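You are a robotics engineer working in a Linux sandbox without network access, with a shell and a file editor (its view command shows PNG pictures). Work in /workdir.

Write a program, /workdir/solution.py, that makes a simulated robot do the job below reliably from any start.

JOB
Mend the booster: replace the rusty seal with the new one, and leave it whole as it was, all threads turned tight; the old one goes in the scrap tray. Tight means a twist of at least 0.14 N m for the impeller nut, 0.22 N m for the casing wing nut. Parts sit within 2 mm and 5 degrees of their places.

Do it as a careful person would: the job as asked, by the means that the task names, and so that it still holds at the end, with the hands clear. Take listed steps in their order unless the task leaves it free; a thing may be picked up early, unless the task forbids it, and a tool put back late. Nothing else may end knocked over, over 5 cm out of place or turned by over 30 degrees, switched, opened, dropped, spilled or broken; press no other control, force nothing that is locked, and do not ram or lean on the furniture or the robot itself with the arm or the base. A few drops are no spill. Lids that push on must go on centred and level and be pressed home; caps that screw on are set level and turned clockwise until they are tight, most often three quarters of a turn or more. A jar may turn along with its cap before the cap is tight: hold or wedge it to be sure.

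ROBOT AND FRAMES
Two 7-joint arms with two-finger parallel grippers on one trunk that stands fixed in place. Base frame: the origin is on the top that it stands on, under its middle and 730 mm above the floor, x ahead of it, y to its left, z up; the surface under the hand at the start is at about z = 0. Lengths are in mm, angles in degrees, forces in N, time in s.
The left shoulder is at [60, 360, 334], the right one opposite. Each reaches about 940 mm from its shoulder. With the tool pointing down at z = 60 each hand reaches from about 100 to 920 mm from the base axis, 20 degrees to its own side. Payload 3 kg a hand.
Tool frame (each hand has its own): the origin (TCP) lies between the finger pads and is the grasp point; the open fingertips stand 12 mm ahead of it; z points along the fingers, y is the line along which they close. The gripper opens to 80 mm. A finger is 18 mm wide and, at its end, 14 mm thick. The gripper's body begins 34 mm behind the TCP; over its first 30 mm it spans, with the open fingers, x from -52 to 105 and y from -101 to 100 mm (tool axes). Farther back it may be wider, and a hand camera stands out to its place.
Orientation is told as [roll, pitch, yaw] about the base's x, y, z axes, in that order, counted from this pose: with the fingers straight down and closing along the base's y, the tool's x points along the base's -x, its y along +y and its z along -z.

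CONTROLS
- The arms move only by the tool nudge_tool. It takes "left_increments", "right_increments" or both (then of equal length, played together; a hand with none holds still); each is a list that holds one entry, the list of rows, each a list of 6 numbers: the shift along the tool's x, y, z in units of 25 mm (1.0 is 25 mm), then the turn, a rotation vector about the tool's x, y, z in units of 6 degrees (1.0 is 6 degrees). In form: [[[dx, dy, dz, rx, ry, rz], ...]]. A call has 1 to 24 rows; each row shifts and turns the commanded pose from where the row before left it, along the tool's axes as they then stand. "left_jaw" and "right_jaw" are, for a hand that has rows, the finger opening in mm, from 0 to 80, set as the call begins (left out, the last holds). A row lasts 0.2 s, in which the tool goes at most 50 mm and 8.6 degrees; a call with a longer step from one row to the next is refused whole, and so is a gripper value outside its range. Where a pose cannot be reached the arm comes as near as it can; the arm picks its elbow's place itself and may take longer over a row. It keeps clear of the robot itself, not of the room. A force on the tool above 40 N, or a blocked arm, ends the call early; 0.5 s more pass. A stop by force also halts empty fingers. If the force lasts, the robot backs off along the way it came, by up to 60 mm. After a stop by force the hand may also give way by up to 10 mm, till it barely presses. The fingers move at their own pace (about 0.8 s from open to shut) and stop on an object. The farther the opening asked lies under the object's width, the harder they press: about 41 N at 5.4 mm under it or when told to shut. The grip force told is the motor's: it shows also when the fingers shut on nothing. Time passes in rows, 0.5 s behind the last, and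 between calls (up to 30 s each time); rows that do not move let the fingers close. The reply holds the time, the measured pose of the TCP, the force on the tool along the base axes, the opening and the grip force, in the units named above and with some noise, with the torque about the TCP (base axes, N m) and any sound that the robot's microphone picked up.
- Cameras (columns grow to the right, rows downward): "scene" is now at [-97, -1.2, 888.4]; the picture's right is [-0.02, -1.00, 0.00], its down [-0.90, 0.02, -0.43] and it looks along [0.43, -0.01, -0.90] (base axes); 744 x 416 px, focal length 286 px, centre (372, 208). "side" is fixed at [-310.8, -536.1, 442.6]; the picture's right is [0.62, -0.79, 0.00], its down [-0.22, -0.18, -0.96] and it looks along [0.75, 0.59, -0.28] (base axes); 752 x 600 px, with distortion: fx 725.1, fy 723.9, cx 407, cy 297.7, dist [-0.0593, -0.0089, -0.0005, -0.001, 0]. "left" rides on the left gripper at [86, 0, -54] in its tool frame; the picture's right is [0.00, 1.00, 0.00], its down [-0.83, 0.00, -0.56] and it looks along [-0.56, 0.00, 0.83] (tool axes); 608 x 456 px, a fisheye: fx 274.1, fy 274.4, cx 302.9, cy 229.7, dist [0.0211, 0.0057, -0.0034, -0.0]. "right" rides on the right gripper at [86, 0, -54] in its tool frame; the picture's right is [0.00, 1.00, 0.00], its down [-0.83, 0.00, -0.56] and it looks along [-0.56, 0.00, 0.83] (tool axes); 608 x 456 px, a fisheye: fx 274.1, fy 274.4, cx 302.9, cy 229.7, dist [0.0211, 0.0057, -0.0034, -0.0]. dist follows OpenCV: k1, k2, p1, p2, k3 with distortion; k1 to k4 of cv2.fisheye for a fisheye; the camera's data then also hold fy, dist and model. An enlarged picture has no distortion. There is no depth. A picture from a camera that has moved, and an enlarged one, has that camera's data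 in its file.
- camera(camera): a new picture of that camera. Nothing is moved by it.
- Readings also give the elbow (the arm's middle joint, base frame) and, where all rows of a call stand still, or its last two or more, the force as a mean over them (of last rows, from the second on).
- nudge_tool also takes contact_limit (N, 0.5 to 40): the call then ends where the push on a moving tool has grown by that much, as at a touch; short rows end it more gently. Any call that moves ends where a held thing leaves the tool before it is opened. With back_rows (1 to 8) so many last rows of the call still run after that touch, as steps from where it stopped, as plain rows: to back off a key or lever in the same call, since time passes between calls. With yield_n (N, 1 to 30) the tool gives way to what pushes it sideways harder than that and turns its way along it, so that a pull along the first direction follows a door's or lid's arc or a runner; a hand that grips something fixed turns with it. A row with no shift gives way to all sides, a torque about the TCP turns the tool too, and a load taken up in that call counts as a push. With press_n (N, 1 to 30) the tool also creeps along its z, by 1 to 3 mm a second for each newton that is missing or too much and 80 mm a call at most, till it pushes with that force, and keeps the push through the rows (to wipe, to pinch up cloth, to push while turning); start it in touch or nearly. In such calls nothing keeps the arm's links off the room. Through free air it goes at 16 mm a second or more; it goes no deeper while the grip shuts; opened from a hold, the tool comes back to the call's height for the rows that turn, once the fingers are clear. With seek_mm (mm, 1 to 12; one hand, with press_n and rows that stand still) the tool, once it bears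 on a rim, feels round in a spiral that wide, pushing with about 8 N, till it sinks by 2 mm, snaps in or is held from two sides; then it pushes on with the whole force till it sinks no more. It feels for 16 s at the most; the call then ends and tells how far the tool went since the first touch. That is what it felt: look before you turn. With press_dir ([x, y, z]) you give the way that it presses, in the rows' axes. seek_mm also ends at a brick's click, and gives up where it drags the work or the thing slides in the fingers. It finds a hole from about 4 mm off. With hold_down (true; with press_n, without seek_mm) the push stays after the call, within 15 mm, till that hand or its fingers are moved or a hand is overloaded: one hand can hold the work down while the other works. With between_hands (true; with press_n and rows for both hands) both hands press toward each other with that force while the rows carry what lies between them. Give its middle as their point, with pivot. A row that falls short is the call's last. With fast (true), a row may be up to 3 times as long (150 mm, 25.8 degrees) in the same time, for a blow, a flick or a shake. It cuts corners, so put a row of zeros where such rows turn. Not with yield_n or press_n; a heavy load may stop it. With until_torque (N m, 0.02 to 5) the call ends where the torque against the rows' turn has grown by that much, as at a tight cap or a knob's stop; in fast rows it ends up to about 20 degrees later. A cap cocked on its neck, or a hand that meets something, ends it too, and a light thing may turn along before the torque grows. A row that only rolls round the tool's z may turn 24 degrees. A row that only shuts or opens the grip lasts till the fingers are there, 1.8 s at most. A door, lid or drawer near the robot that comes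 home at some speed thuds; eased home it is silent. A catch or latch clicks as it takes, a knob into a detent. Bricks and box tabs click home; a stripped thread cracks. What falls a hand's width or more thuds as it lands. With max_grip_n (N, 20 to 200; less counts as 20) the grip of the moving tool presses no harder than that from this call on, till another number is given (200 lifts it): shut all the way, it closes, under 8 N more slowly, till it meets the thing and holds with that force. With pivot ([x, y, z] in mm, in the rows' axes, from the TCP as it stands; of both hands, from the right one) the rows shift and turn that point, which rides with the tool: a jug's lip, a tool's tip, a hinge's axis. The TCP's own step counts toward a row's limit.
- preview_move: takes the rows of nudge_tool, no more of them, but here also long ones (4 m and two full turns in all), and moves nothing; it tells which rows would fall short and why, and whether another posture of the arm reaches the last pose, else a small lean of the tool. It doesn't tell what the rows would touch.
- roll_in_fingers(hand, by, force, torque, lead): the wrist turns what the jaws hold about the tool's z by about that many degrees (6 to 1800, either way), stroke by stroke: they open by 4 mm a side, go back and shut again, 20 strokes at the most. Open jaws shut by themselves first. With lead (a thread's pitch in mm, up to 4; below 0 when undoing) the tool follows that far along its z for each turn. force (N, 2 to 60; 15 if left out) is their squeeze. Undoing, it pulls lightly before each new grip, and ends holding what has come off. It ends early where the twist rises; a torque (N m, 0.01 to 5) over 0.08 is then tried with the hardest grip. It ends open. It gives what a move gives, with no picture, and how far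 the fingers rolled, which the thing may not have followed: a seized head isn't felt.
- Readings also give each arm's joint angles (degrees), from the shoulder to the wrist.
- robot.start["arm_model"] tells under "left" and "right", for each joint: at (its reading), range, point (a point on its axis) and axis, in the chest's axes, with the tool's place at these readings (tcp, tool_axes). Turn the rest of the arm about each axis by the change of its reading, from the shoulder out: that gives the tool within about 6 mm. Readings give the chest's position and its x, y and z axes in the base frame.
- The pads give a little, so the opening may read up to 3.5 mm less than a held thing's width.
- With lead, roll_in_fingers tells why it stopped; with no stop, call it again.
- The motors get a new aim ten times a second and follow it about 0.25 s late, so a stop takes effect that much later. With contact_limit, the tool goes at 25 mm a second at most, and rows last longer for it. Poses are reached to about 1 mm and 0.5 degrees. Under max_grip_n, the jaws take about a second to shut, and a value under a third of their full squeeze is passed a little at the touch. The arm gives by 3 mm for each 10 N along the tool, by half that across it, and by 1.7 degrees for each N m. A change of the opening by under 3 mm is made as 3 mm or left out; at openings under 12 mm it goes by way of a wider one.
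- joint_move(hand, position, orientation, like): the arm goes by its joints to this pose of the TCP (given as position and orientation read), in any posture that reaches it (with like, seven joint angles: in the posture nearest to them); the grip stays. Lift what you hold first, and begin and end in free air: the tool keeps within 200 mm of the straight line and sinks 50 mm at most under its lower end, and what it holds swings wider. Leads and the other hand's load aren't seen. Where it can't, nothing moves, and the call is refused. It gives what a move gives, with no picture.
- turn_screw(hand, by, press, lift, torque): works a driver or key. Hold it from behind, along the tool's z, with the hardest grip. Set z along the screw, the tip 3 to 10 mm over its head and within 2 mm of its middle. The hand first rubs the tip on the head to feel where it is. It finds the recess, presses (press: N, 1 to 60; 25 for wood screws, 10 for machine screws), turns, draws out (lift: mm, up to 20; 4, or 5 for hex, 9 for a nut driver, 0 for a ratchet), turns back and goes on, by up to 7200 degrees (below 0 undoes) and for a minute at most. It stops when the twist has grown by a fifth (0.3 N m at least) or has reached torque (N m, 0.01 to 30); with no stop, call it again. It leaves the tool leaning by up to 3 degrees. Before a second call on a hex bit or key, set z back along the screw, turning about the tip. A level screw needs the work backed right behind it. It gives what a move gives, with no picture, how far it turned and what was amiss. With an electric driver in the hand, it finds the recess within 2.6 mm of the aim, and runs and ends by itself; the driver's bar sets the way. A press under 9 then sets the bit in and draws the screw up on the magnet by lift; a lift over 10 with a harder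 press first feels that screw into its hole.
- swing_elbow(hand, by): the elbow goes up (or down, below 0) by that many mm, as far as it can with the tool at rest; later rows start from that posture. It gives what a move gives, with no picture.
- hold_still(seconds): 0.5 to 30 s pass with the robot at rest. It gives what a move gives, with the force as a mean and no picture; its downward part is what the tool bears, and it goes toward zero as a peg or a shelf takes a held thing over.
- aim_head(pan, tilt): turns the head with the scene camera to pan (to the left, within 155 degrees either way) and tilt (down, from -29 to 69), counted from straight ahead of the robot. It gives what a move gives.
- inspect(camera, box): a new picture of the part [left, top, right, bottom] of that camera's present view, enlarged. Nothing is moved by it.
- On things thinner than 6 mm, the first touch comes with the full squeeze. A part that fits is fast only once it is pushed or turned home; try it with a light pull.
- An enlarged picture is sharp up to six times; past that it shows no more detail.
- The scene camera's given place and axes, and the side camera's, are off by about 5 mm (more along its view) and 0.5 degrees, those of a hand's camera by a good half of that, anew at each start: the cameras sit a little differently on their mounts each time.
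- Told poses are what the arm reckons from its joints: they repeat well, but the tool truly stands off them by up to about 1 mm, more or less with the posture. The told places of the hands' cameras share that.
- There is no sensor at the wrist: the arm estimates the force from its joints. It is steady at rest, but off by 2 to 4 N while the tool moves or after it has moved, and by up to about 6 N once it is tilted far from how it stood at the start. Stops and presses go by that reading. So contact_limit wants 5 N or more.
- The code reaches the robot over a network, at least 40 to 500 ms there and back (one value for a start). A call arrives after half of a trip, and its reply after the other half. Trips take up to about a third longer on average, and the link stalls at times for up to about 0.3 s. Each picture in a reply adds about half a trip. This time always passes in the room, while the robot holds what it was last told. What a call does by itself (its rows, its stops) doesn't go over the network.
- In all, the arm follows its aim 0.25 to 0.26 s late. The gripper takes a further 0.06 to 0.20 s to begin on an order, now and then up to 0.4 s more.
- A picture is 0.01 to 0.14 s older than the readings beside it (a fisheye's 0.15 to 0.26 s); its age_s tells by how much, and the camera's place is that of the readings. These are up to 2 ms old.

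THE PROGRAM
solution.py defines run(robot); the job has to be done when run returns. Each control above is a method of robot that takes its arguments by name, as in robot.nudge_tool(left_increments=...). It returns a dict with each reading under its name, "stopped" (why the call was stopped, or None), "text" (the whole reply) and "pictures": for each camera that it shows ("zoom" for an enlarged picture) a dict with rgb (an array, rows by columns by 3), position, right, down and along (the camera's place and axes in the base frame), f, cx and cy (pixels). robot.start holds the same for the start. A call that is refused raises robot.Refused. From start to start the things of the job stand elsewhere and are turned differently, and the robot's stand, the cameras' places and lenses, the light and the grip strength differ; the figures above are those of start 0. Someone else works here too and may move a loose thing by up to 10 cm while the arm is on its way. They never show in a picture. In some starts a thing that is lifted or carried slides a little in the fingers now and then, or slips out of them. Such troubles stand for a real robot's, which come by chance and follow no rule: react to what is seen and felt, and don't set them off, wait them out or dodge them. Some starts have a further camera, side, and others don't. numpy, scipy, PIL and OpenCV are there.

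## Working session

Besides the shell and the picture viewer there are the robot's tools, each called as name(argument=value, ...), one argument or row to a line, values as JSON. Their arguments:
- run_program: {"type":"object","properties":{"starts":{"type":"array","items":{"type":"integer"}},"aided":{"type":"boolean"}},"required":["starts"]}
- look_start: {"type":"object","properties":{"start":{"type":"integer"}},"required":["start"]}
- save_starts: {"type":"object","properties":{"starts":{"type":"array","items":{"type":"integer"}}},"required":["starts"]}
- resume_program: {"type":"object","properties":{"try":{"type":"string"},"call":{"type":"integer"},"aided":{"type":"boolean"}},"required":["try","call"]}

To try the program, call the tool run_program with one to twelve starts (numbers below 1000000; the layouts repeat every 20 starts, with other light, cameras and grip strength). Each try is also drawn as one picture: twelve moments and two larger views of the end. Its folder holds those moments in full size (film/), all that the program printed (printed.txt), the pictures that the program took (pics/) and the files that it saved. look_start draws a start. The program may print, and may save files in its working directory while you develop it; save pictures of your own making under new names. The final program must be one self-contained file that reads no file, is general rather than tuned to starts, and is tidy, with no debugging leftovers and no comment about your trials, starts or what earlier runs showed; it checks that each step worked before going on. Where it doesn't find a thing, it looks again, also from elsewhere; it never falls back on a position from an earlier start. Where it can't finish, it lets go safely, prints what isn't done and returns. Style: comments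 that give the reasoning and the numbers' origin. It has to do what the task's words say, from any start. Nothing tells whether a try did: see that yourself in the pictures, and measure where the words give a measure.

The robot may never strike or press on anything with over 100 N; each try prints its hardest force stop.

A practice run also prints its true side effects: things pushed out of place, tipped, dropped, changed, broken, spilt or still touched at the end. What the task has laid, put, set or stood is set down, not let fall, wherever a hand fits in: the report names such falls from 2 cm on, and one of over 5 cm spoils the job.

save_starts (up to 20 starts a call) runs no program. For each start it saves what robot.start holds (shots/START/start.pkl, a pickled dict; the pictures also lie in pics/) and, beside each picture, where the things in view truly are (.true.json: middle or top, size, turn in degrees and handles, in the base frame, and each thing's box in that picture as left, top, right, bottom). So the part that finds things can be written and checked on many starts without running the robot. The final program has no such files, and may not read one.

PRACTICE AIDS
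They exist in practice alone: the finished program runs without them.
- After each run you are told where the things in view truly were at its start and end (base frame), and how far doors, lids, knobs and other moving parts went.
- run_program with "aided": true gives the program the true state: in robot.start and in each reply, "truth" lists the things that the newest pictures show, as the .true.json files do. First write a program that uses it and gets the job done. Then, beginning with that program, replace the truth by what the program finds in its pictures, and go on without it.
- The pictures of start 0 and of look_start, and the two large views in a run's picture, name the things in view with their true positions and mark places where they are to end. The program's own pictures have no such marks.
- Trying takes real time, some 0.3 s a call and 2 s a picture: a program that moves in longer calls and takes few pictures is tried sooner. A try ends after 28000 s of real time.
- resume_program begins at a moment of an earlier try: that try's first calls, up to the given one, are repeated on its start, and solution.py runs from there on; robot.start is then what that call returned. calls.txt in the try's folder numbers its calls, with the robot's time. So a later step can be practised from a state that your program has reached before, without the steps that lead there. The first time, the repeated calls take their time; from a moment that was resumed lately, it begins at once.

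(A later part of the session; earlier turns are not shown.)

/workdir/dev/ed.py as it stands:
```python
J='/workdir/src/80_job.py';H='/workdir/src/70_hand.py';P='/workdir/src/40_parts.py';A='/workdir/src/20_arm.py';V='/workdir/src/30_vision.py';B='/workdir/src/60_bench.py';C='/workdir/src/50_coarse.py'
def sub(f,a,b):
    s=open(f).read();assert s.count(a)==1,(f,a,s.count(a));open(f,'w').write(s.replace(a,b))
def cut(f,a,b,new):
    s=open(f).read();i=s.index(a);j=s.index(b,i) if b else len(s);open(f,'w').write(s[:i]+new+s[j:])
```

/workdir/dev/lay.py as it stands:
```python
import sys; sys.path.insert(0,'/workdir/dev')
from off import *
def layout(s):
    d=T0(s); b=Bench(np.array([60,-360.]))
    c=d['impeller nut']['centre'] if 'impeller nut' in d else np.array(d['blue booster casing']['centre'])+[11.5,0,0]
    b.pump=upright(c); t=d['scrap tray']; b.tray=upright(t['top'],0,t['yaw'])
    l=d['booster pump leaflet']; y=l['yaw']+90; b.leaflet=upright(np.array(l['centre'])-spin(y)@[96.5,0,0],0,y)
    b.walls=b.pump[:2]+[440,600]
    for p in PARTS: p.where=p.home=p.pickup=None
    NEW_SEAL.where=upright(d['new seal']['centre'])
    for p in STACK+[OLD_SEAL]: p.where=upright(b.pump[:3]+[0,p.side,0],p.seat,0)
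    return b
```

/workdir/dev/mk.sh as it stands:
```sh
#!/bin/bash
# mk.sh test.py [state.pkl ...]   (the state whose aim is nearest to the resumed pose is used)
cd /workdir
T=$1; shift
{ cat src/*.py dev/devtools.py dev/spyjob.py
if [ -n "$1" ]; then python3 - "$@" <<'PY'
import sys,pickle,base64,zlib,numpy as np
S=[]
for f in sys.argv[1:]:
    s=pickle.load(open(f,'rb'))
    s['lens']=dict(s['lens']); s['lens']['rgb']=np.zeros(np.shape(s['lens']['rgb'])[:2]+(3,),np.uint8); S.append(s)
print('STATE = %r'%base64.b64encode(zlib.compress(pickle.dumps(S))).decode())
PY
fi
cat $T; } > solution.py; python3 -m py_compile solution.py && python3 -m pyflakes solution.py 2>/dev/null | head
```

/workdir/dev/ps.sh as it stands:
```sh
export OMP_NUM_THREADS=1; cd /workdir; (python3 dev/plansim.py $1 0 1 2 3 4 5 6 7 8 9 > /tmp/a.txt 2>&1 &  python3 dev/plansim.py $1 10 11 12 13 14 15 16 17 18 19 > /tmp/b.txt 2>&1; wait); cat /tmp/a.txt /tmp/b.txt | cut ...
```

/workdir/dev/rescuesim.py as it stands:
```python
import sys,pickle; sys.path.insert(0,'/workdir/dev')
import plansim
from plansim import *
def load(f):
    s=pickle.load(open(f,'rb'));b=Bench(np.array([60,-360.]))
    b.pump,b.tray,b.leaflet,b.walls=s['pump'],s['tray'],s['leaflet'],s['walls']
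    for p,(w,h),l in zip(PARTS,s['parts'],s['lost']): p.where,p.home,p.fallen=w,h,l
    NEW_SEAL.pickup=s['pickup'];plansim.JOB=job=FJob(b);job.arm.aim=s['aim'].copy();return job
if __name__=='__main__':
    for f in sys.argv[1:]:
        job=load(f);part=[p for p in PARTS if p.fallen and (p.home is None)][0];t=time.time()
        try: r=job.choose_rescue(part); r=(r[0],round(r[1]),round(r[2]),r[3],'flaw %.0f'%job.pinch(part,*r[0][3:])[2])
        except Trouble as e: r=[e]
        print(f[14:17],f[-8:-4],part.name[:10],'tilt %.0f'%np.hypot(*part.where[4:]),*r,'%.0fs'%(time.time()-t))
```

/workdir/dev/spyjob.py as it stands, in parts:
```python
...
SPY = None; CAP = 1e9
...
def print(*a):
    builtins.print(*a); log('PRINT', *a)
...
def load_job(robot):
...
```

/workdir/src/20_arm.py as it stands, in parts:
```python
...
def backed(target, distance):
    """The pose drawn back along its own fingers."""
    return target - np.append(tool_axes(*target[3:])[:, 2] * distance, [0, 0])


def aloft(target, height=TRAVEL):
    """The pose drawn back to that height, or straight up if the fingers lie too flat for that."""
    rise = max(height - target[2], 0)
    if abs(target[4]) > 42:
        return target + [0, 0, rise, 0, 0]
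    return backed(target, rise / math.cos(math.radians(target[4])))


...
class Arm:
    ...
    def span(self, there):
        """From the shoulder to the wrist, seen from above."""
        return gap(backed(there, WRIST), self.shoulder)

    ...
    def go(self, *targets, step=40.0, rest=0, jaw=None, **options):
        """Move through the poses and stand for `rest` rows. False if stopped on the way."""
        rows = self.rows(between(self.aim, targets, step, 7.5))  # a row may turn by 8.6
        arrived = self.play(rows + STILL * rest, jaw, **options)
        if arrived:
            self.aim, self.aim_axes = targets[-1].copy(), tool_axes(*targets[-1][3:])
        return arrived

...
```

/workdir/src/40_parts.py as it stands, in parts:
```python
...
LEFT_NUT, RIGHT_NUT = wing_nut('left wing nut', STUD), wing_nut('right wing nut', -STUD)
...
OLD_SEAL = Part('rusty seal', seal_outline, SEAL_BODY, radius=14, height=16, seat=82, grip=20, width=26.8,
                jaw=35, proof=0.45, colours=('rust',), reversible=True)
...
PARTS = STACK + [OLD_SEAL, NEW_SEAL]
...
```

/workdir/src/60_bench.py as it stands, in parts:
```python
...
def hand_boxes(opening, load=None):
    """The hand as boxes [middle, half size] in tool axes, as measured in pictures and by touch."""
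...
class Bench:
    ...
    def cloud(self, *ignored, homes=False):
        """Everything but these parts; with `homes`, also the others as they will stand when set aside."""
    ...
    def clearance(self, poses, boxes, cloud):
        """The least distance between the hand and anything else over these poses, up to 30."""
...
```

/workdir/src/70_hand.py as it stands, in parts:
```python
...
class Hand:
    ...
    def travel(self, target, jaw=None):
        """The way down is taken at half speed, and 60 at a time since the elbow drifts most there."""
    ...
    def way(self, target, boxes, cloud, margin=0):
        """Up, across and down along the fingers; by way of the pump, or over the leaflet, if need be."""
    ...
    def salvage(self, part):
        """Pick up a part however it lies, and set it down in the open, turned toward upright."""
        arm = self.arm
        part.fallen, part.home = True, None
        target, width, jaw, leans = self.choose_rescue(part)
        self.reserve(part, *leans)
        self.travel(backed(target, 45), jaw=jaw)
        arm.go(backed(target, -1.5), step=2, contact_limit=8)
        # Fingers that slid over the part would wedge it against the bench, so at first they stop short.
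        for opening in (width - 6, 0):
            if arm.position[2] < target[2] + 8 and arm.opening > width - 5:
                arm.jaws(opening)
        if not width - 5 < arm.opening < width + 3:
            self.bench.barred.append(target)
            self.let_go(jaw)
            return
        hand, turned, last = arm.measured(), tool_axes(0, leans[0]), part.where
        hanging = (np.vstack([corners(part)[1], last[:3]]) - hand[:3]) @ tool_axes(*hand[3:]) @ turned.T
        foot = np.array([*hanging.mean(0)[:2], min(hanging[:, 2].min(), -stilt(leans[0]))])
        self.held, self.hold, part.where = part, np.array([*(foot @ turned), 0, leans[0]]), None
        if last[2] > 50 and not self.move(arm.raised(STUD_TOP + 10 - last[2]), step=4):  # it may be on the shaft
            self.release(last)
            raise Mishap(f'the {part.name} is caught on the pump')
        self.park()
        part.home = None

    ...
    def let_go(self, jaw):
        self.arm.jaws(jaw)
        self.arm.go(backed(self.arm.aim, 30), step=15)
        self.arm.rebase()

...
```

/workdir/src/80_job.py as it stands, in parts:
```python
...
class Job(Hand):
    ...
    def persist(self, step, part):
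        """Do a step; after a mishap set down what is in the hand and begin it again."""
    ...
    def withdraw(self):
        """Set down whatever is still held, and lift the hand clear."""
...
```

```bash
cd /workdir && awk '/#395 /,/#420 /' runs/042_start388/log.txt | cut -c1-330 | head -50; echo; awk '/#268 /,/#300 /' runs/042_start381/log.txt | cut -c1-300 | head -44
```

```text
  #395 preview every row is in reach
HOLD right wing nut [ 547.78 -348.63   15.13  -58.29  -45.  ] 36.81 48.81 (35,)
  #396 preview every row is in reach
  #397 preview every row is in reach
  #398 preview every row is in reach
  #399 preview every row is in reach
  #400 preview every row is in reach
  #401 preview every row is in reach
  #402 preview every row is in reach
PRINT Trying again: the hand finds no free way.
  #403 preview every row is in reach
  #404 preview every row is in reach
  #405 t689 nudge r 14  [538.6, -334.7, 214.9] [0.1, -0.2, 119.8] F [-0.7, 0.1, -1.1] Mz -0.04 op 43.6 g 0.0 q [28, -2, -25, 140, -1, 42, -116] el [134, -360, 652]  
  #406 inspect right
  #407 preview every row is in reach
  #408 preview every row is in reach
  #409 t692 nudge r 14  [538.4, -334.6, 215.1] [0.1, -0.2, 29.8] F [0.4, -0.2, 0.4] Mz -0.05 op 43.6 g 0.0 q [25, -2, -22, 140, -1, 42, -26] el [133, -360, 652]  
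  #410 inspect right
FIT fallen right wing nut [ 538.5  -333.96   12.46   32.41  102.04   62.26] share 0.72 guess [ -0.2  -0.    2.5  32.4 102.   62.3] true [ 543. -341.   -5.   32.  117.    0.]
FALLEN middle [ 542.92 -341.2     7.65] tilt 119.53
  #411 preview every row is in reach
  #412 preview every row is in reach
  #413 preview every row is in reach
  #414 preview every row is in reach
  #415 preview every row is in reach
  #416 preview every row is in reach
  #417 preview every row is in reach
  #418 preview every row is in reach
HOLD right wing nut [ 547.36 -348.47   15.13  -58.61  -45.  ] 36.83 48.83 (35,)
  #419 preview every row is in reach
  #420 preview every row is in reach

  #268 preview every row is in reach
HOLD right wing nut [ 499.26 -420.3    14.99  138.56   24.  ] 36.77 48.77 (-63,)
  #269 preview every row is in reach
  #270 preview every row is in reach
  #271 preview every row is in reach
  #272 preview every row is in reach
  #273 t510 nudge r 13  [524.7, -374.1, 215.7] [-0.2, 0.3, 120.1] F [-1.7, -0.5, 0.1] Mz 0.02 op 20.8 g 0.1 q [2, -4, -4, 143, -1, 41, -121] el [119, -363, 655]  
  #274 inspect right
BARE [ 525.  -375.    14.5  -50.     0. ] True
  #275 preview every row is in reach
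  #276 t512 nudge r 6 jaw=48.7700241328894 [565.9, -479.7, 215.4] [-0.3, -23.9, 138.6] F [-0.1, 0.9, 0.7] Mz -0.01 op 48.8 g 0.1 q [-10, 16, -7, 114, 12, 73, -162] el [219, -399, 617]  
  #277 t514 nudge r 4  [548.8, -464.0, 162.4] [-0.3, -23.9, 138.6] F [-1.2, 0.5, 1.7] Mz -0.03 op 48.8 g 0.1 q [-10, 17, -6, 120, 13, 65, -162] el [228, -398, 612]  
  #278 t515 nudge r 4  [531.0, -448.3, 109.7] [-0.3, -23.8, 138.5] F [-1.1, 0.9, 1.6] Mz -0.05 op 48.8 g 0.1 q [-10, 20, -5, 125, 15, 57, -163] el [243, -397, 602]  
  #279 t516 nudge r 4  [513.6, -432.3, 56.4] [-0.3, -23.8, 138.6] F [-1.4, 0.6, 2.0] Mz -0.01 op 48.8 g 0.1 q [-9, 25, -3, 129, 17, 49, -165] el [263, -398, 587]  
  #280 t522 nudge r 24 contact_limit=8 [499.7, -420.8, 15.1] [-0.3, -23.8, 138.5] F [-1.7, 0.8, 1.8] Mz -0.1 op 48.7 g 0.0 q [-10, 29, -1, 131, 19, 43, -166] el [282, -399, 570]  
  #281 t523 nudge r 1 jaw=30.770024132889397 [499.7, -420.9, 15.1] [-0.3, -23.8, 138.5] F [-1.6, 0.5, 1.5] Mz -0.08 op 35.5 g 19.2 q [-10, 29, -1, 131, 19, 43, -166] el [282, -399, 570]  
  #282 t525 nudge r 1 jaw=0.0 [499.7, -420.9, 15.1] [-0.3, -23.8, 138.5] F [-1.6, 0.5, 1.5] Mz -0.08 op 35.2 g 31.7 q [-10, 29, -1, 131, 19, 43, -166] el [282, -399, 570]  
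  #283 t526 nudge r 6  [552.8, -467.4, 175.5] [-0.3, -23.9, 138.5] F [-0.7, 1.3, 0.0] Mz -0.02 op 35.2 g 31.7 q [-12, 16, -4, 119, 12, 67, -162] el [224, -401, 614]  
PRINT Trying again: the hand finds no free way.
  #284 t528 nudge r 1  [552.8, -467.4, 175.5] [-0.3, -23.8, 138.5] F [-0.8, 1.3, 0.1] Mz -0.02 op 35.2 g 31.9 q [-12, 16, -4, 119, 12, 67, -162] el [224, -401, 614]  
  #285 preview every row is in reach
  #286 preview every row is in reach
  #287 preview every row is in reach
  #288 preview every row is in reach
  #289 preview every row is in reach
  #290 preview every row is in reach
  #291 preview every row is in reach
  #292 t531 nudge r 6  [525.8, -374.8, 175.6] [-0.1, 0.0, 120.4] F [-0.1, 0.6, 0.7] Mz 0.05 op 35.2 g 32.0 q [-2, 1, 0, 144, 0, 35, -122] el [149, -363, 648]  
  #293 inspect right
BARE [ 525.  -375.    14.5  -70.     0. ] True
  #294 preview every row is in reach
  #295 t537 nudge r 24  [460.6, -264.7, 174.0] [-0.1, 43.0, -40.3] F [-1.1, 0.6, 2.1] Mz 0.04 op 35.2 g 32.2 q [-10, 10, 12, 132, 26, 74, 27] el [197, -367, 630]  
  #296 t539 nudge r 6  [531.2, -380.2, 173.5] [0.1, 62.9, -69.8] F [-2.7, 1.7, 1.8] Mz -0.37 op 35.2 g 32.1 q [-23, 25, 4, 116, 42, 89, 29] el [254, -438, 585]  
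  #297 t540 swing r 0 hand=right by=200 [531.2, -379.9, 173.7] [0.2, 62.8, -69.7] F [-2.7, 1.8, 1.7] Mz -0.37 op 35.2 g 31.6 q [-23, 25, 4, 116, 42, 89, 29] el [254, -438, 585]  right hand out of reach, approached as far as the arm can: row 1
  #298 t542 nudge r 4  [531.1, -379.6, 114.1] [0.2, 62.8, -69.7] F [-1.6, 0.0, 3.0] Mz -0.23 op 35.2 g 32.1 q [-23, 32, 4, 115, 42, 84, 26] el [282, -447, 557]  
  #299 t543 swing r 0 hand=right by=200 [531.0, -379.5, 114.3] [0.2, 62.8, -69.7] F [-1.5, -0.1, 2.8] Mz -0.23 op 35.2 g 32.3 q [-23, 32, 4, 115, 42, 85, 26] el [282, -447, 557]  right hand out of reach, approached as far as the arm can: row 1
  #300 t544 nudge r 4  [531.3, -380.3, 54.6] [0.2, 62.8, -69.7] F [-1.8, 0.6, 1.2] Mz -0.03 op 35.2 g 31.9 q [-22, 40, 4, 112, 42, 81, 23] el [309, -457, 523]  
```

```bash
cd /workdir && cat dev/plansim.py | head -60; cat > /tmp/q.py <<'E'
import sys; sys.path.insert(0,'/workdir/dev')
from rescuesim import *
import glob
f=sorted(glob.glob('/workdir/runs/042_start388/state_hold_4*'))[0]; print(f)
job=load(f); part=RIGHT_NUT
t=np.array([ 547.36,-348.47,15.13,-58.61,-45.]); job.arm.opening=43.6
print(job.arm.aim)
for tt in (t, aloft(backed(t,45),215)):
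    w=job.way(tt,hand_boxes(48.8),job.bench.cloud()); print(tt, None if w is None else len(w), job.arm.span(tt), job.bench.clearance([tt],hand_boxes(48.8),job.bench.cloud()))
E
python3 /tmp/q.py
```

```text
import sys,time; sys.path.insert(0,'/workdir/dev')
from lay import *
OWN=np.array([[60,360,z,101] for z in range(0,420,30)]+[[60,360,333,118]]+[[0,0,z,35] for z in range(0,120,20)],float)
class FArm(Arm):
    def __init__(s): s.shoulder=np.array([60,-360.]); s.opening=80; s.n=0; s.stop=''
    def can_reach(s,*targets):
        poses=between(s.aim,targets,10,3)
        if min(map(s.span,poses))<min(FOLDED,s.span(s.aim)-1): return False
        if max(map(s.span,poses))>785: return False
        s.n+=1
        if any(abs(p[3]-s.middle_yaw(p))>162 for p in poses): return False
        return JOB.bench.clearance(poses[::2]+poses[-1:],hand_boxes(80)[2:],OWN)>0
    position=property(lambda s: s.aim[:3].copy())
    def untwist(s): pass
    def raise_elbow(s): pass
    def trim(s,g): pass
    def go(s,*t,jaw=None,**o):
        s.aim=t[-1].copy(); s.top=max([getattr(s,'top',0)]+[p[2] for p in t])
        if jaw is not None: s.opening=jaw
        return True
class FJob(Job):
    def __init__(s,b): s.arm=FArm(); s.bench=b; s.held=None; s.arm.aim=pose(b.pump,215,90); s.camera=type('C',(),{'offset':np.array([86,0,-54.]),'mount':{'along':np.array([-.56,0,.83])}})
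    def is_bare(s,*a): return True
    def find(s,p): s.hover(p.where)
def carry(job,part,target):
    job.held=part; job.arm.opening=part.width; part.where=None; job.travel(backed(target,25)); job.arm.aim=target.copy(); job.held=None
def fetch(job,part,out):
    job.hover(part.where); t=job.choose_grip(part,job.bench.cloud(part))
    c=job.bench.clearance([t],hand_boxes(part.jaw),job.bench.cloud(part))
    if t[4] or c<10: out.append('%s lean%d c%.0f'%(part.name,t[4],c))
    if t[4]:
        if len(out)>9: raise Trouble('loop')
        job.reserve(part,t[4]); job.travel(backed(t,50),jaw=part.jaw); job.arm.aim=t.copy()
        h=part.home.copy(); h[4]=t[4]; h[2]=t[2]; carry(job,part,h); 
        c=job.bench.clearance([h],hand_boxes(part.jaw),job.bench.cloud(part)); out.append('repark c%.0f'%c)
        part.where=upright(part.home,0,part.home[3]); return fetch(job,part,out)
    job.travel(backed(t,50),jaw=part.jaw); job.arm.aim=t.copy()
    carry(job,part,pose(job.bench.seat(part),140+part.grip,job.work_yaw(part))); part.where=job.bench.seat(part); part.home=part.pickup=None
SIDE=os.environ.get('SIDE')
def sim(s,rng=None):
    global JOB
    b=layout(s)
    if rng is not None:
        b.leaflet[:2]+=rng.normal(0,4,2); b.leaflet[3]+=rng.normal(0,1)
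    JOB=job=FJob(b); out=[]; t0=time.time()
    try:
        job.hover(b.tray); job.share_bench(NEW_SEAL)
        out.append(' '.join('%d,%d'%tuple(p.home[:2]) for p in STACK))
        for part in STACK:
            job.reserve(part); job.travel(pose(job.bench.seat(part),180,job.work_yaw(part)),jaw=part.jaw)
            job.arm.aim[3]=job.arm.middle_yaw(job.bench.seat(part))+90 if part.pitch else job.arm.aim[3]
            carry(job,part,part.home); part.where=upright(part.home,0,part.home[3]+(rng.uniform(-29,29) if rng is not None and part.side else 0))
        part=OLD_SEAL; job.travel(pose(job.bench.seat(part),170,90),jaw=35); job.held=part; part.where=None; job.arm.opening=27; job.hold=np.array([0,0,20,0,0.])
        job.hover(b.tray); t=job.choose_tray_pose(part,b.cloud())
        if t is None: raise Trouble('tray')
        if t[4]: out.append('tray lean %d'%t[4])
        carry(job,part,t); part.where=upright(t,4); job.hover(b.tray)
        if SIDE:
            for part in (NEW_SEAL,HEX_NUT):
                part.fallen=True; old=part.home; part.home=None
/workdir/runs/042_start388/state_hold_410.pkl
[ 538.53 -334.34  215.06   30.      0.  ]
[ 547.36 -348.47   15.13  -58.61  -45.  ] None 574.897839897215 -4.0
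[ 563.93 -375.63  215.    -58.61  -45.  ] None 596.961770839843 -7.854771914251614
```

```bash
cd /workdir && python3 - <<'E'
import sys; sys.path.insert(0,'dev')
from ed import *
sub(H,"self.travel(backed(target, 45), jaw=jaw)","self.travel(aloft(target, target[2] + 40), jaw=jaw)")
sub(H,"self.arm.go(backed(self.arm.aim, 30), step=15)","self.arm.go(aloft(self.arm.aim, self.arm.aim[2] + 30), step=15)")
E
cat > dev/t41.py <<'E'
CAP = 400
def run(robot):
    job = load_job(robot)
    part = [p for p in PARTS if p.fallen][0]
    step = job.scrap if part is OLD_SEAL else job.install if OLD_SEAL.where[2] < 50 else job.remove
    try:
        job.persist(step, part); print('DONE', step.__name__, part.name, SPY.n)
    except Trouble as e: print('TROUBLE', part.name, e)
    job.withdraw()
E
dev/mk.sh dev/t41.py runs/041_start360/state_drop_377.pkl runs/041_start368/state_drop_307.pkl runs/041_start373/state_drop_372.pkl
```

```text
(no output)
```

resume_program(
  try="041_start360",
  call=377,
  aided=true,
)

```text
start 360: the program ran to its end; ended at 749 s after 36 calls; force stops 0; side effects: none; picture: runs/043_start360/film.png
truly, at the start (base frame, mm): new seal middle [329.0, 146.0, 8.0], turned -34.0 degrees; blue booster casing middle [294.0, 40.0, 116.0], turned -90.0 degrees; impeller nut middle [305.0, 40.0, 125.0], turned -90.0 degrees; casing wing nut middle [305.0, 98.0, 137.0], turned -90.0 degrees; casing wing nut middle [305.0, -18.0, 137.0], turned -90.0 degrees; scrap tray top [281.0, -105.0, 4.0], turned 35.0 degrees; booster pump leaflet middle [537.0, 45.0, 133.0], turned -99.0 degrees; scrap tray middle [281.0, -105.0, 13.0], turned 35.0 degrees
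truly, at the end (base frame, mm): new seal middle [329.0, 146.0, 8.0], turned -34.0 degrees; white seal spacer middle [510.0, -330.0, 5.0], turned -21.0 degrees; closed pump impeller middle [179.0, -46.0, 6.0], turned -8.0 degrees; blue booster casing middle [416.0, -266.0, 34.0], turned -20.0 degrees; impeller nut middle [449.0, -375.0, 7.0], turned 80.0 degrees; casing wing nut middle [390.0, -419.0, 10.0], turned 40.0 degrees; casing wing nut middle [570.0, -314.0, 10.0], turned 40.0 degrees; rusty seal middle [283.0, -106.0, 12.0], turned -86.0 degrees; scrap tray top [281.0, -105.0, 4.0], turned 35.0 degrees; scrap tray middle [281.0, -105.0, 13.0], turned 35.0 degrees; booster pump leaflet middle [537.0, 45.0, 133.0], turned -99.0 degrees
DONE scrap rusty seal 35
```

resume_program(
  try="041_start368",
  call=307,
  aided=true,
)

```text
start 368: the program ran to its end; ended at 772 s after 89 calls; force stops 0; side effects: none; picture: runs/044_start368/film.png
truly, at the start (base frame, mm): new seal middle [146.0, -10.0, 8.0], turned 149.0 degrees; blue booster casing middle [293.0, 40.0, 116.0], turned -90.0 degrees; impeller nut middle [305.0, 40.0, 125.0], turned -90.0 degrees; casing wing nut middle [305.0, 98.0, 137.0], turned -90.0 degrees; casing wing nut middle [305.0, -18.0, 137.0], turned -90.0 degrees; scrap tray top [327.0, -103.0, 4.0], turned 70.0 degrees; booster pump leaflet middle [584.0, 97.0, 133.0], turned -83.0 degrees
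truly, at the end (base frame, mm): new seal middle [146.0, -10.0, 8.0], turned 149.0 degrees; white seal spacer middle [435.0, -120.0, 5.0], turned -120.0 degrees; closed pump impeller middle [210.0, -74.0, 6.0], turned -140.0 degrees; blue booster casing middle [414.0, -265.0, 34.0], turned -29.0 degrees; impeller nut middle [450.0, -75.0, 7.0], turned -120.0 degrees; casing wing nut middle [390.0, -360.0, 10.0], turned -158.0 degrees; casing wing nut middle [526.0, -194.0, 10.0], turned -109.0 degrees; rusty seal middle [328.0, -103.0, 12.0], turned 76.0 degrees; scrap tray top [327.0, -103.0, 4.0], turned 70.0 degrees; scrap tray middle [327.0, -103.0, 13.0], turned 70.0 degrees; booster pump leaflet middle [584.0, 97.0, 133.0], turned -83.0 degrees
salvage rusty seal tilt 18 lean 0 (12,) 15
DONE scrap rusty seal 88
```

```bash
cd /workdir && bash dev/ps.sh 0 2>&1 | cut -c1-200; cat src/*.py > solution.py; python3 -m pyflakes solution.py; cp -r src /tmp/src_v7; cp -r src dev/bak/src_v7
```

```text
0 prev 82 top 290 3s 165,30 420,-405 420,-255 195,-30 510,-345 540,-285 | new seal lean24 c7 | repark c13
1 prev 72 top 227 3s 450,-405 510,-360 435,-270 180,-60 555,-300 405,-375 | tray lean 12 | new seal lean0 c7
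2 prev 88 top 227 2s 180,0 450,-375 390,-285 210,-60 405,-105 390,-165
3 prev 72 top 290 4s 525,-375 390,-420 420,-255 480,-345 540,-285 390,-360 | tray lean 20
4 prev 162 top 233 6s 390,-405 540,-345 390,-285 465,-375 195,-60 375,-135 | new seal lean35 c8 | repark c18
5 prev 89 top 227 2s 195,-60 510,-180 420,-255 405,-45 435,-120 360,-150
6 prev 72 top 227 4s 390,-420 585,-285 405,-255 450,-375 495,-330 390,-360
7 prev 366 top 290 6s 375,315 300,285 405,-330 330,0 360,240 300,-60 | new seal lean12 c8 | repark c13
8 prev 72 top 227 2s 390,-360 225,-75 420,-255 450,-75 540,-195 435,-120
9 prev 72 top 227 2s 150,-45 390,-15 375,-300 480,-345 375,-105 360,-165 | new seal lean0 c7
10 prev 72 top 233 3s 315,150 375,-480 390,-360 495,-435 525,-375 360,-195 | tray lean 12
11 prev 72 top 227 4s 315,210 405,210 405,-405 195,150 165,75 345,-195
12 prev 121 top 290 3s 315,255 135,30 435,-315 135,-45 135,210 330,-180
13 prev 72 top 227 4s 240,180 330,195 390,-420 135,90 390,150 375,-225 | new seal lean0 c10
14 prev 72 top 227 2s 540,-195 420,-15 420,-255 480,-165 435,-120 360,-150 | new seal lean0 c6
15 prev 88 top 290 3s 540,-360 180,-60 420,-255 480,-345 540,-270 405,-360
16 prev 72 top 227 1s 480,-165 360,-75 420,-255 420,-120 330,-180 375,-135 | new seal lean0 c7
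17 prev 72 top 227 3s 180,-60 495,-360 420,-270 405,-375 540,-285 465,-165
18 prev 88 top 227 2s 405,-405 390,-105 375,-285 330,-165 480,-345 375,-165 | tray lean 20
19 prev 72 top 227 2s 510,-330 390,-360 420,-255 540,-255 210,-75 525,-195 | new seal lean0 c9
python3.13: No module named pyflakes
```

run_program(
  starts=[400,401,402,403,404,405,406,407,408,409,410,411],
)

```text
start 400: the program ran to its end; ended at 1493 s after 843 calls; force stops 0; side effects: none; picture: runs/045_start400/film.png
truly, at the start (base frame, mm): new seal middle [329.0, 146.0, 8.0], turned -34.0 degrees; blue booster casing middle [293.0, 40.0, 116.0], turned -90.0 degrees; impeller nut middle [305.0, 40.0, 125.0], turned -90.0 degrees; casing wing nut middle [305.0, 98.0, 137.0], turned -90.0 degrees; casing wing nut middle [305.0, -18.0, 137.0], turned -90.0 degrees; scrap tray top [281.0, -105.0, 4.0], turned 35.0 degrees; booster pump leaflet middle [537.0, 45.0, 133.0], turned -99.0 degrees
truly, at the end (base frame, mm): new seal middle [305.0, 40.0, 90.0], turned 175.0 degrees; closed pump impeller middle [305.0, 40.0, 113.0], turned -94.0 degrees; blue booster casing middle [294.0, 40.0, 116.0], turned -90.0 degrees; impeller nut middle [305.0, 40.0, 125.0], turned 88.0 degrees; casing wing nut middle [305.0, 98.0, 137.0], turned -162.0 degrees; casing wing nut middle [305.0, -18.0, 137.0], turned 164.0 degrees; rusty seal middle [281.0, -105.0, 12.0], turned -84.0 degrees; scrap tray top [281.0, -105.0, 4.0], turned 35.0 degrees; booster pump leaflet middle [537.0, 45.0, 133.0], turned -99.0 degrees; scrap tray middle [281.0, -105.0, 13.0], turned 35.0 degrees
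The booster is mended.

start 401: the program ran to its end; ended at 1418 s after 1018 calls; force stops 0; side effects: none; picture: runs/045_start401/film.png
truly, at the start (base frame, mm): new seal middle [380.0, -133.0, 8.0], turned 30.0 degrees; closed pump impeller middle [305.0, -10.0, 113.0], turned -90.0 degrees; blue booster casing middle [293.0, -10.0, 116.0], turned -90.0 degrees; impeller nut middle [305.0, -10.0, 125.0], turned -90.0 degrees; casing wing nut middle [305.0, 48.0, 137.0], turned -90.0 degrees; casing wing nut middle [305.0, -68.0, 137.0], turned -90.0 degrees; scrap tray top [285.0, -210.0, 4.0], turned -90.0 degrees; booster pump leaflet middle [581.0, 29.0, 133.0], turned -96.0 degrees
truly, at the end (base frame, mm): new seal middle [305.0, -10.0, 90.0], turned -8.0 degrees; white seal spacer middle [305.0, -10.0, 103.0], turned -90.0 degrees; closed pump impeller middle [542.0, -309.0, 6.0], turned -96.0 degrees; blue booster casing middle [432.0, -280.0, 34.0], turned -20.0 degrees; impeller nut middle [180.0, -60.0, 7.0], turned -100.0 degrees; casing wing nut middle [450.0, -405.0, 10.0], turned -115.0 degrees; casing wing nut middle [510.0, -360.0, 10.0], turned -79.0 degrees; rusty seal middle [287.0, -210.0, 12.0], turned 0.0 degrees; scrap tray top [285.0, -210.0, 4.0], turned -90.0 degrees; scrap tray middle [285.0, -210.0, 13.0], turned -90.0 degrees; booster pump leaflet middle [581.0, 29.0, 133.0], turned -96.0 degrees
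Trying again: the impeller slipped out of the fingers.
Stopped: the impeller isn't to be seen anywhere. Not done: put on the impeller, put on the impeller nut, put on the casing, put on the right wing nut, put on the left wing nut, tighten the right wing nut, tighten the left wing nut.

start 402: the program ran to its end; ended at 1204 s after 776 calls; force stops 0; side effects: none; picture: runs/045_start402/film.png
truly, at the start (base frame, mm): new seal middle [169.0, 206.0, 8.0], turned 99.0 degrees; blue booster casing middle [293.0, 40.0, 116.0], turned -90.0 degrees; impeller nut middle [305.0, 40.0, 125.0], turned -90.0 degrees; casing wing nut middle [305.0, 98.0, 137.0], turned -90.0 degrees; casing wing nut middle [305.0, -18.0, 137.0], turned -90.0 degrees; scrap tray top [285.0, -160.0, 4.0], turned -90.0 degrees; booster pump leaflet middle [586.0, -82.0, 133.0], turned -85.0 degrees
truly, at the end (base frame, mm): new seal middle [305.0, 40.0, 90.0], turned 60.0 degrees; closed pump impeller middle [305.0, 40.0, 113.0], turned -93.0 degrees; blue booster casing middle [294.0, 40.0, 116.0], turned -90.0 degrees; impeller nut middle [305.0, 40.0, 125.0], turned 89.0 degrees; casing wing nut middle [305.0, 98.0, 137.0], turned 40.0 degrees; casing wing nut middle [305.0, -18.0, 137.0], turned -46.0 degrees; rusty seal middle [296.0, -160.0, 12.0], turned -150.0 degrees; scrap tray top [285.0, -160.0, 4.0], turned -90.0 degrees; booster pump leaflet middle [586.0, -82.0, 133.0], turned -85.0 degrees; scrap tray middle [285.0, -160.0, 13.0], turned -90.0 degrees
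The booster is mended.

start 403: the program ran to its end; ended at 1270 s after 784 calls; force stops 0; side effects: none; picture: runs/045_start403/film.png
truly, at the start (base frame, mm): new seal middle [279.0, 171.0, 8.0], turned 50.0 degrees; blue booster casing middle [243.0, -10.0, 116.0], turned -90.0 degrees; casing wing nut middle [255.0, 48.0, 137.0], turned -90.0 degrees; casing wing nut middle [255.0, -68.0, 137.0], turned -90.0 degrees; scrap tray top [235.0, -210.0, 4.0], turned -90.0 degrees; booster pump leaflet middle [495.0, 82.0, 133.0], turned -110.0 degrees
truly, at the end (base frame, mm): new seal middle [255.0, -10.0, 90.0], turned 25.0 degrees; closed pump impeller middle [255.0, -10.0, 113.0], turned -90.0 degrees; blue booster casing middle [244.0, -10.0, 116.0], turned -90.0 degrees; impeller nut middle [255.0, -10.0, 125.0], turned 93.0 degrees; casing wing nut middle [255.0, 48.0, 137.0], turned 67.0 degrees; casing wing nut middle [255.0, -68.0, 137.0], turned -68.0 degrees; rusty seal middle [238.0, -208.0, 12.0], turned 45.0 degrees; scrap tray top [235.0, -210.0, 4.0], turned -90.0 degrees; booster pump leaflet middle [497.0, 86.0, 133.0], turned -109.0 degrees; scrap tray middle [235.0, -210.0, 13.0], turned -90.0 degrees
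The booster is mended.

start 404: the program ran to its end; ended at 1308 s after 899 calls; force stops 0; side effects: none; picture: runs/045_start404/film.png
truly, at the start (base frame, mm): new seal middle [143.0, 265.0, 8.0], turned 28.0 degrees; blue booster casing middle [293.0, 40.0, 116.0], turned -90.0 degrees; casing wing nut middle [305.0, 98.0, 137.0], turned -90.0 degrees; casing wing nut middle [305.0, -18.0, 137.0], turned -90.0 degrees; scrap tray top [285.0, -160.0, 4.0], turned -90.0 degrees; booster pump leaflet middle [545.0, 5.0, 133.0], turned -95.0 degrees
truly, at the end (base frame, mm): new seal middle [305.0, 40.0, 90.0], turned 3.0 degrees; closed pump impeller middle [305.0, 40.0, 113.0], turned -96.0 degrees; blue booster casing middle [293.0, 40.0, 116.0], turned -91.0 degrees; impeller nut middle [305.0, 40.0, 125.0], turned 80.0 degrees; casing wing nut middle [305.0, 98.0, 137.0], turned 69.0 degrees; casing wing nut middle [305.0, -18.0, 137.0], turned -54.0 degrees; rusty seal middle [295.0, -160.0, 12.0], turned -150.0 degrees; scrap tray top [285.0, -160.0, 4.0], turned -90.0 degrees; booster pump leaflet middle [545.0, 5.0, 133.0], turned -95.0 degrees; scrap tray middle [285.0, -160.0, 13.0], turned -90.0 degrees
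The booster is mended.

start 405: the program ran to its end; ended at 1333 s after 863 calls; force stops 0; side effects: none; picture: runs/045_start405/film.png
truly, at the start (base frame, mm): new seal middle [183.0, 200.0, 8.0], turned 169.0 degrees; blue booster casing middle [243.0, 90.0, 116.0], turned -90.0 degrees; impeller nut middle [255.0, 90.0, 125.0], turned -90.0 degrees; casing wing nut middle [255.0, 148.0, 137.0], turned -90.0 degrees; casing wing nut middle [255.0, 32.0, 137.0], turned -90.0 degrees; scrap tray top [303.0, -55.0, 4.0], turned 18.0 degrees; booster pump leaflet middle [527.0, 169.0, 133.0], turned -82.0 degrees; scrap tray middle [303.0, -55.0, 13.0], turned 18.0 degrees
truly, at the end (base frame, mm): new seal middle [255.0, 90.0, 90.0], turned -86.0 degrees; closed pump impeller middle [255.0, 90.0, 113.0], turned -90.0 degrees; blue booster casing middle [244.0, 91.0, 116.0], turned -91.0 degrees; impeller nut middle [255.0, 90.0, 125.0], turned 152.0 degrees; casing wing nut middle [255.0, 148.0, 137.0], turned 82.0 degrees; casing wing nut middle [255.0, 32.0, 137.0], turned -116.0 degrees; rusty seal middle [303.0, -55.0, 12.0], turned -88.0 degrees; scrap tray top [303.0, -55.0, 4.0], turned 18.0 degrees; booster pump leaflet middle [527.0, 169.0, 133.0], turned -82.0 degrees; scrap tray middle [303.0, -55.0, 13.0], turned 18.0 degrees
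Trying again: the casing slipped out of the fingers.
The booster is mended.

start 406: the program ran to its end; ended at 1419 s after 860 calls; force stops 0; side effects: none; picture: runs/045_start406/film.png
truly, at the start (base frame, mm): new seal middle [276.0, 75.0, 8.0], turned 51.0 degrees; blue booster casing middle [293.0, -60.0, 116.0], turned -90.0 degrees; impeller nut middle [305.0, -60.0, 125.0], turned -90.0 degrees; casing wing nut middle [305.0, -2.0, 137.0], turned -90.0 degrees; casing wing nut middle [305.0, -118.0, 137.0], turned -90.0 degrees; scrap tray top [188.0, -80.0, 4.0], turned 82.0 degrees; booster pump leaflet middle [596.0, 4.0, 133.0], turned -90.0 degrees
truly, at the end (base frame, mm): new seal middle [305.0, -60.0, 90.0], turned -6.0 degrees; closed pump impeller middle [305.0, -60.0, 113.0], turned -94.0 degrees; blue booster casing middle [294.0, -60.0, 116.0], turned -90.0 degrees; impeller nut middle [305.0, -60.0, 125.0], turned 78.0 degrees; casing wing nut middle [305.0, -2.0, 137.0], turned 52.0 degrees; casing wing nut middle [305.0, -118.0, 137.0], turned -103.0 degrees; rusty seal middle [189.0, -80.0, 12.0], turned -129.0 degrees; scrap tray top [188.0, -80.0, 4.0], turned 82.0 degrees; scrap tray middle [188.0, -80.0, 13.0], turned 82.0 degrees; booster pump leaflet middle [596.0, 4.0, 133.0], turned -90.0 degrees
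Trying again: the casing has slid in the fingers.
Trying again: the casing slipped out of the fingers.
The booster is mended.

start 407: the program ran to its end; ended at 1358 s after 952 calls; force stops 0; side effects: none; picture: runs/045_start407/film.png
truly, at the start (base frame, mm): new seal middle [116.0, 212.0, 8.0], turned -98.0 degrees; blue booster casing middle [194.0, 90.0, 116.0], turned -90.0 degrees; impeller nut middle [205.0, 90.0, 125.0], turned -90.0 degrees; casing wing nut middle [205.0, 148.0, 137.0], turned -90.0 degrees; casing wing nut middle [205.0, 32.0, 137.0], turned -90.0 degrees; scrap tray top [208.0, -55.0, 4.0], turned -126.0 degrees; booster pump leaflet middle [483.0, -28.0, 133.0], turned -93.0 degrees
truly, at the end (base frame, mm): new seal middle [205.0, 90.0, 90.0], turned -100.0 degrees; closed pump impeller middle [205.0, 90.0, 113.0], turned -94.0 degrees; blue booster casing middle [194.0, 90.0, 116.0], turned -90.0 degrees; impeller nut middle [205.0, 90.0, 125.0], turned 101.0 degrees; casing wing nut middle [205.0, 148.0, 137.0], turned 138.0 degrees; casing wing nut middle [205.0, 32.0, 137.0], turned -85.0 degrees; rusty seal middle [209.0, -56.0, 12.0], turned -66.0 degrees; scrap tray top [208.0, -55.0, 4.0], turned -126.0 degrees; scrap tray middle [208.0, -55.0, 13.0], turned -126.0 degrees; booster pump leaflet middle [483.0, -28.0, 133.0], turned -93.0 degrees
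The booster is mended.

start 408: the program ran to its end; ended at 1530 s after 765 calls; force stops 0; side effects: none; picture: runs/045_start408/film.png
truly, at the start (base frame, mm): new seal middle [146.0, -10.0, 8.0], turned 149.0 degrees; blue booster casing middle [294.0, 40.0, 116.0], turned -90.0 degrees; casing wing nut middle [305.0, 98.0, 137.0], turned -90.0 degrees; casing wing nut middle [305.0, -18.0, 137.0], turned -90.0 degrees; scrap tray top [327.0, -103.0, 4.0], turned 70.0 degrees; booster pump leaflet middle [584.0, 97.0, 133.0], turned -83.0 degrees
truly, at the end (base frame, mm): new seal middle [305.0, 40.0, 90.0], turned 118.0 degrees; closed pump impeller middle [305.0, 40.0, 113.0], turned -95.0 degrees; blue booster casing middle [294.0, 40.0, 116.0], turned -90.0 degrees; impeller nut middle [305.0, 40.0, 125.0], turned 83.0 degrees; casing wing nut middle [305.0, 98.0, 137.0], turned 65.0 degrees; casing wing nut middle [305.0, -18.0, 137.0], turned -39.0 degrees; rusty seal middle [327.0, -103.0, 12.0], turned -96.0 degrees; scrap tray top [327.0, -103.0, 4.0], turned 70.0 degrees; booster pump leaflet middle [584.0, 97.0, 133.0], turned -83.0 degrees; scrap tray middle [327.0, -103.0, 13.0], turned 70.0 degrees
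The booster is mended.

start 409: the program ran to its end; ended at 1418 s after 806 calls; force stops 0; side effects: none; picture: runs/045_start409/film.png
truly, at the start (base frame, mm): new seal middle [253.0, 170.0, 8.0], turned -162.0 degrees; closed pump impeller middle [255.0, 40.0, 113.0], turned -90.0 degrees; blue booster casing middle [243.0, 40.0, 116.0], turned -90.0 degrees; impeller nut middle [255.0, 40.0, 125.0], turned -90.0 degrees; casing wing nut middle [255.0, 98.0, 137.0], turned -90.0 degrees; casing wing nut middle [255.0, -18.0, 137.0], turned -90.0 degrees; scrap tray top [253.0, -102.0, 4.0], turned 93.0 degrees; booster pump leaflet middle [546.0, -22.0, 133.0], turned -89.0 degrees
truly, at the end (base frame, mm): new seal middle [255.0, 40.0, 90.0], turned 164.0 degrees; closed pump impeller middle [255.0, 40.0, 113.0], turned -94.0 degrees; blue booster casing middle [244.0, 40.0, 116.0], turned -90.0 degrees; impeller nut middle [255.0, 40.0, 125.0], turned 94.0 degrees; casing wing nut middle [255.0, 98.0, 137.0], turned 74.0 degrees; casing wing nut middle [255.0, -18.0, 137.0], turned -88.0 degrees; rusty seal middle [253.0, -102.0, 12.0], turned -88.0 degrees; scrap tray top [253.0, -102.0, 4.0], turned 93.0 degrees; scrap tray middle [253.0, -102.0, 13.0], turned 93.0 degrees; booster pump leaflet middle [546.0, -22.0, 133.0], turned -89.0 degrees
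The booster is mended.

start 410: the program ran to its end; ended at 1443 s after 948 calls; force stops 0; side effects: none; picture: runs/045_start410/film.png
truly, at the start (base frame, mm): new seal middle [125.0, 119.0, 8.0], turned -32.0 degrees; blue booster casing middle [243.0, -10.0, 116.0], turned -90.0 degrees; impeller nut middle [255.0, -10.0, 125.0], turned -90.0 degrees; casing wing nut middle [255.0, 48.0, 137.0], turned -90.0 degrees; casing wing nut middle [255.0, -68.0, 137.0], turned -90.0 degrees; scrap tray top [258.0, -160.0, 4.0], turned -36.0 degrees; booster pump leaflet middle [494.0, -47.0, 133.0], turned -83.0 degrees; scrap tray middle [258.0, -160.0, 13.0], turned -36.0 degrees
truly, at the end (base frame, mm): new seal middle [255.0, -10.0, 90.0], turned -68.0 degrees; closed pump impeller middle [255.0, -10.0, 113.0], turned -93.0 degrees; blue booster casing middle [243.0, -10.0, 116.0], turned -90.0 degrees; impeller nut middle [255.0, -10.0, 125.0], turned 32.0 degrees; casing wing nut middle [255.0, 48.0, 137.0], turned 11.0 degrees; casing wing nut middle [255.0, -68.0, 137.0], turned 46.0 degrees; rusty seal middle [258.0, -160.0, 12.0], turned 54.0 degrees; scrap tray top [258.0, -160.0, 4.0], turned -36.0 degrees; booster pump leaflet middle [494.0, -47.0, 133.0], turned -83.0 degrees; scrap tray middle [258.0, -160.0, 13.0], turned -36.0 degrees
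Trying again: the casing slipped out of the fingers.
Trying again: the impeller nut has slid in the fingers.
The booster is mended.

start 411: the program ran to its end; ended at 1462 s after 755 calls; force stops 0; side effects: none; picture: runs/045_start411/film.png
truly, at the start (base frame, mm): new seal middle [138.0, -4.0, 8.0], turned 173.0 degrees; blue booster casing middle [294.0, 40.0, 116.0], turned -90.0 degrees; impeller nut middle [305.0, 40.0, 125.0], turned -90.0 degrees; casing wing nut middle [305.0, 98.0, 137.0], turned -90.0 degrees; casing wing nut middle [305.0, -18.0, 137.0], turned -90.0 degrees; scrap tray top [256.0, -85.0, 4.0], turned -173.0 degrees; booster pump leaflet middle [503.0, -89.0, 133.0], turned -92.0 degrees
truly, at the end (base frame, mm): new seal middle [305.0, 40.0, 90.0], turned 144.0 degrees; closed pump impeller middle [305.0, 40.0, 113.0], turned -93.0 degrees; blue booster casing middle [294.0, 40.0, 116.0], turned -90.0 degrees; impeller nut middle [305.0, 40.0, 125.0], turned 89.0 degrees; casing wing nut middle [305.0, 98.0, 137.0], turned 81.0 degrees; casing wing nut middle [305.0, -18.0, 137.0], turned -13.0 degrees; rusty seal middle [257.0, -85.0, 12.0], turned -83.0 degrees; scrap tray top [256.0, -85.0, 4.0], turned -173.0 degrees; booster pump leaflet middle [503.0, -89.0, 133.0], turned -92.0 degrees; scrap tray middle [256.0, -85.0, 13.0], turned -173.0 degrees
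The booster is mended.
```

```bash
cd /workdir; ls runs/045_start401 runs/045_start401/pics | head -20; ls runs/045_start401/pics | wc -l; grep -n "" runs/045_start401/calls.txt | sed -n '395,450p' | cut -c1-220
```

```text
runs/045_start401:
calls.txt
film
film.png
pics
printed.txt
solution.py

runs/045_start401/pics:
000_left.json
000_left.png
000_right.json
000_right.png
000_scene.json
000_scene.png
000_side.json
000_side.png
005_scene.json
005_scene.png
007_right.json
328
395:395 644.9 s nudge_tool
396:396 646.0 s nudge_tool
397:397 646.1 s preview_move
398:398 647.1 s nudge_tool
399:399 648.5 s nudge_tool
400:400 648.5 s inspect
401:401 648.7 s preview_move
402:402 649.9 s nudge_tool
403:403 650.0 s preview_move
404:404 652.9 s nudge_tool
405:405 652.9 s inspect
406:406 653.1 s preview_move
407:407 653.2 s preview_move
408:408 656.6 s nudge_tool
409:409 658.0 s nudge_tool
410:410 659.3 s nudge_tool
411:411 660.7 s nudge_tool
412:412 660.8 s inspect
413:413 662.4 s nudge_tool
414:414 663.4 s nudge_tool
415:415 664.4 s nudge_tool
416:416 666.0 s nudge_tool
417:417 667.6 s nudge_tool
418:418 669.2 s nudge_tool
419:419 669.3 s preview_move
420:420 671.9 s nudge_tool
421:421 673.0 s nudge_tool
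422:422 673.1 s preview_move
423:423 674.5 s nudge_tool
424:424 674.5 s inspect
425:425 674.7 s preview_move
426:426 674.8 s preview_move
427:427 678.1 s nudge_tool
428:428 679.0 s swing_elbow
429:429 679.1 s inspect
430:430 679.2 s preview_move
431:431 679.3 s preview_move
432:432 682.5 s nudge_tool
433:433 682.5 s inspect
434:434 687.3 s preview_move
435:435 687.4 s preview_move
436:436 690.8 s nudge_tool
437:437 691.9 s swing_elbow
438:438 691.9 s inspect
439:439 692.0 s preview_move
440:440 692.1 s preview_move
441:441 695.5 s nudge_tool
442:442 695.6 s inspect
443:443 698.3 s preview_move
444:444 698.4 s preview_move
445:445 699.9 s nudge_tool
446:446 700.0 s inspect
447:447 700.1 s preview_move
448:448 700.1 s preview_move
449:449 703.3 s nudge_tool
450:450 703.4 s inspect
```

```bash
cd /workdir && cat dev/mont.py; ls runs/045_start401/pics/4[0-9][0-9]*.png | tr '\n' ' ' | sed 's#runs/045_start401/pics/##g'; cd runs/045_start401/pics; python3 /workdir/dev/mont.py /tmp/m1.png 4 0.6 $(ls 4[1-7][0-9]*.png | head -12); cat 424*.json | head -40
```

```text
import sys,cv2,numpy as np
out=sys.argv[1];n=int(sys.argv[2]);sc=float(sys.argv[3]);fs=sys.argv[4:]
ims=[cv2.imread(f) for f in fs]
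ims=[cv2.resize(i,None,fx=sc,fy=sc,interpolation=cv2.INTER_AREA if sc<1 else cv2.INTER_CUBIC) for i in ims]
H=max(i.shape[0] for i in ims);W=max(i.shape[1] for i in ims)
R=(len(ims)+n-1)//n
M=np.zeros((R*H,n*W,3),np.uint8)
for k,(i,f) in enumerate(zip(ims,fs)):
    y,x=k//n*H,k%n*W
    M[y:y+i.shape[0],x:x+i.shape[1]]=i
    cv2.putText(M,f.split('/')[-1][:-4],(x+3,y+12),0,0.45,(0,255,255),1)
cv2.imwrite(out,M)
413_zoom.png 420_zoom.png 428_zoom.png 436_zoom.png 449_zoom.png 454_zoom.png 461_zoom.png 473_zoom.png 479_zoom.png 483_zoom.png 488_zoom.png 492_zoom.png 496_zoom.png cat: '424*.json': No such file or directory
```

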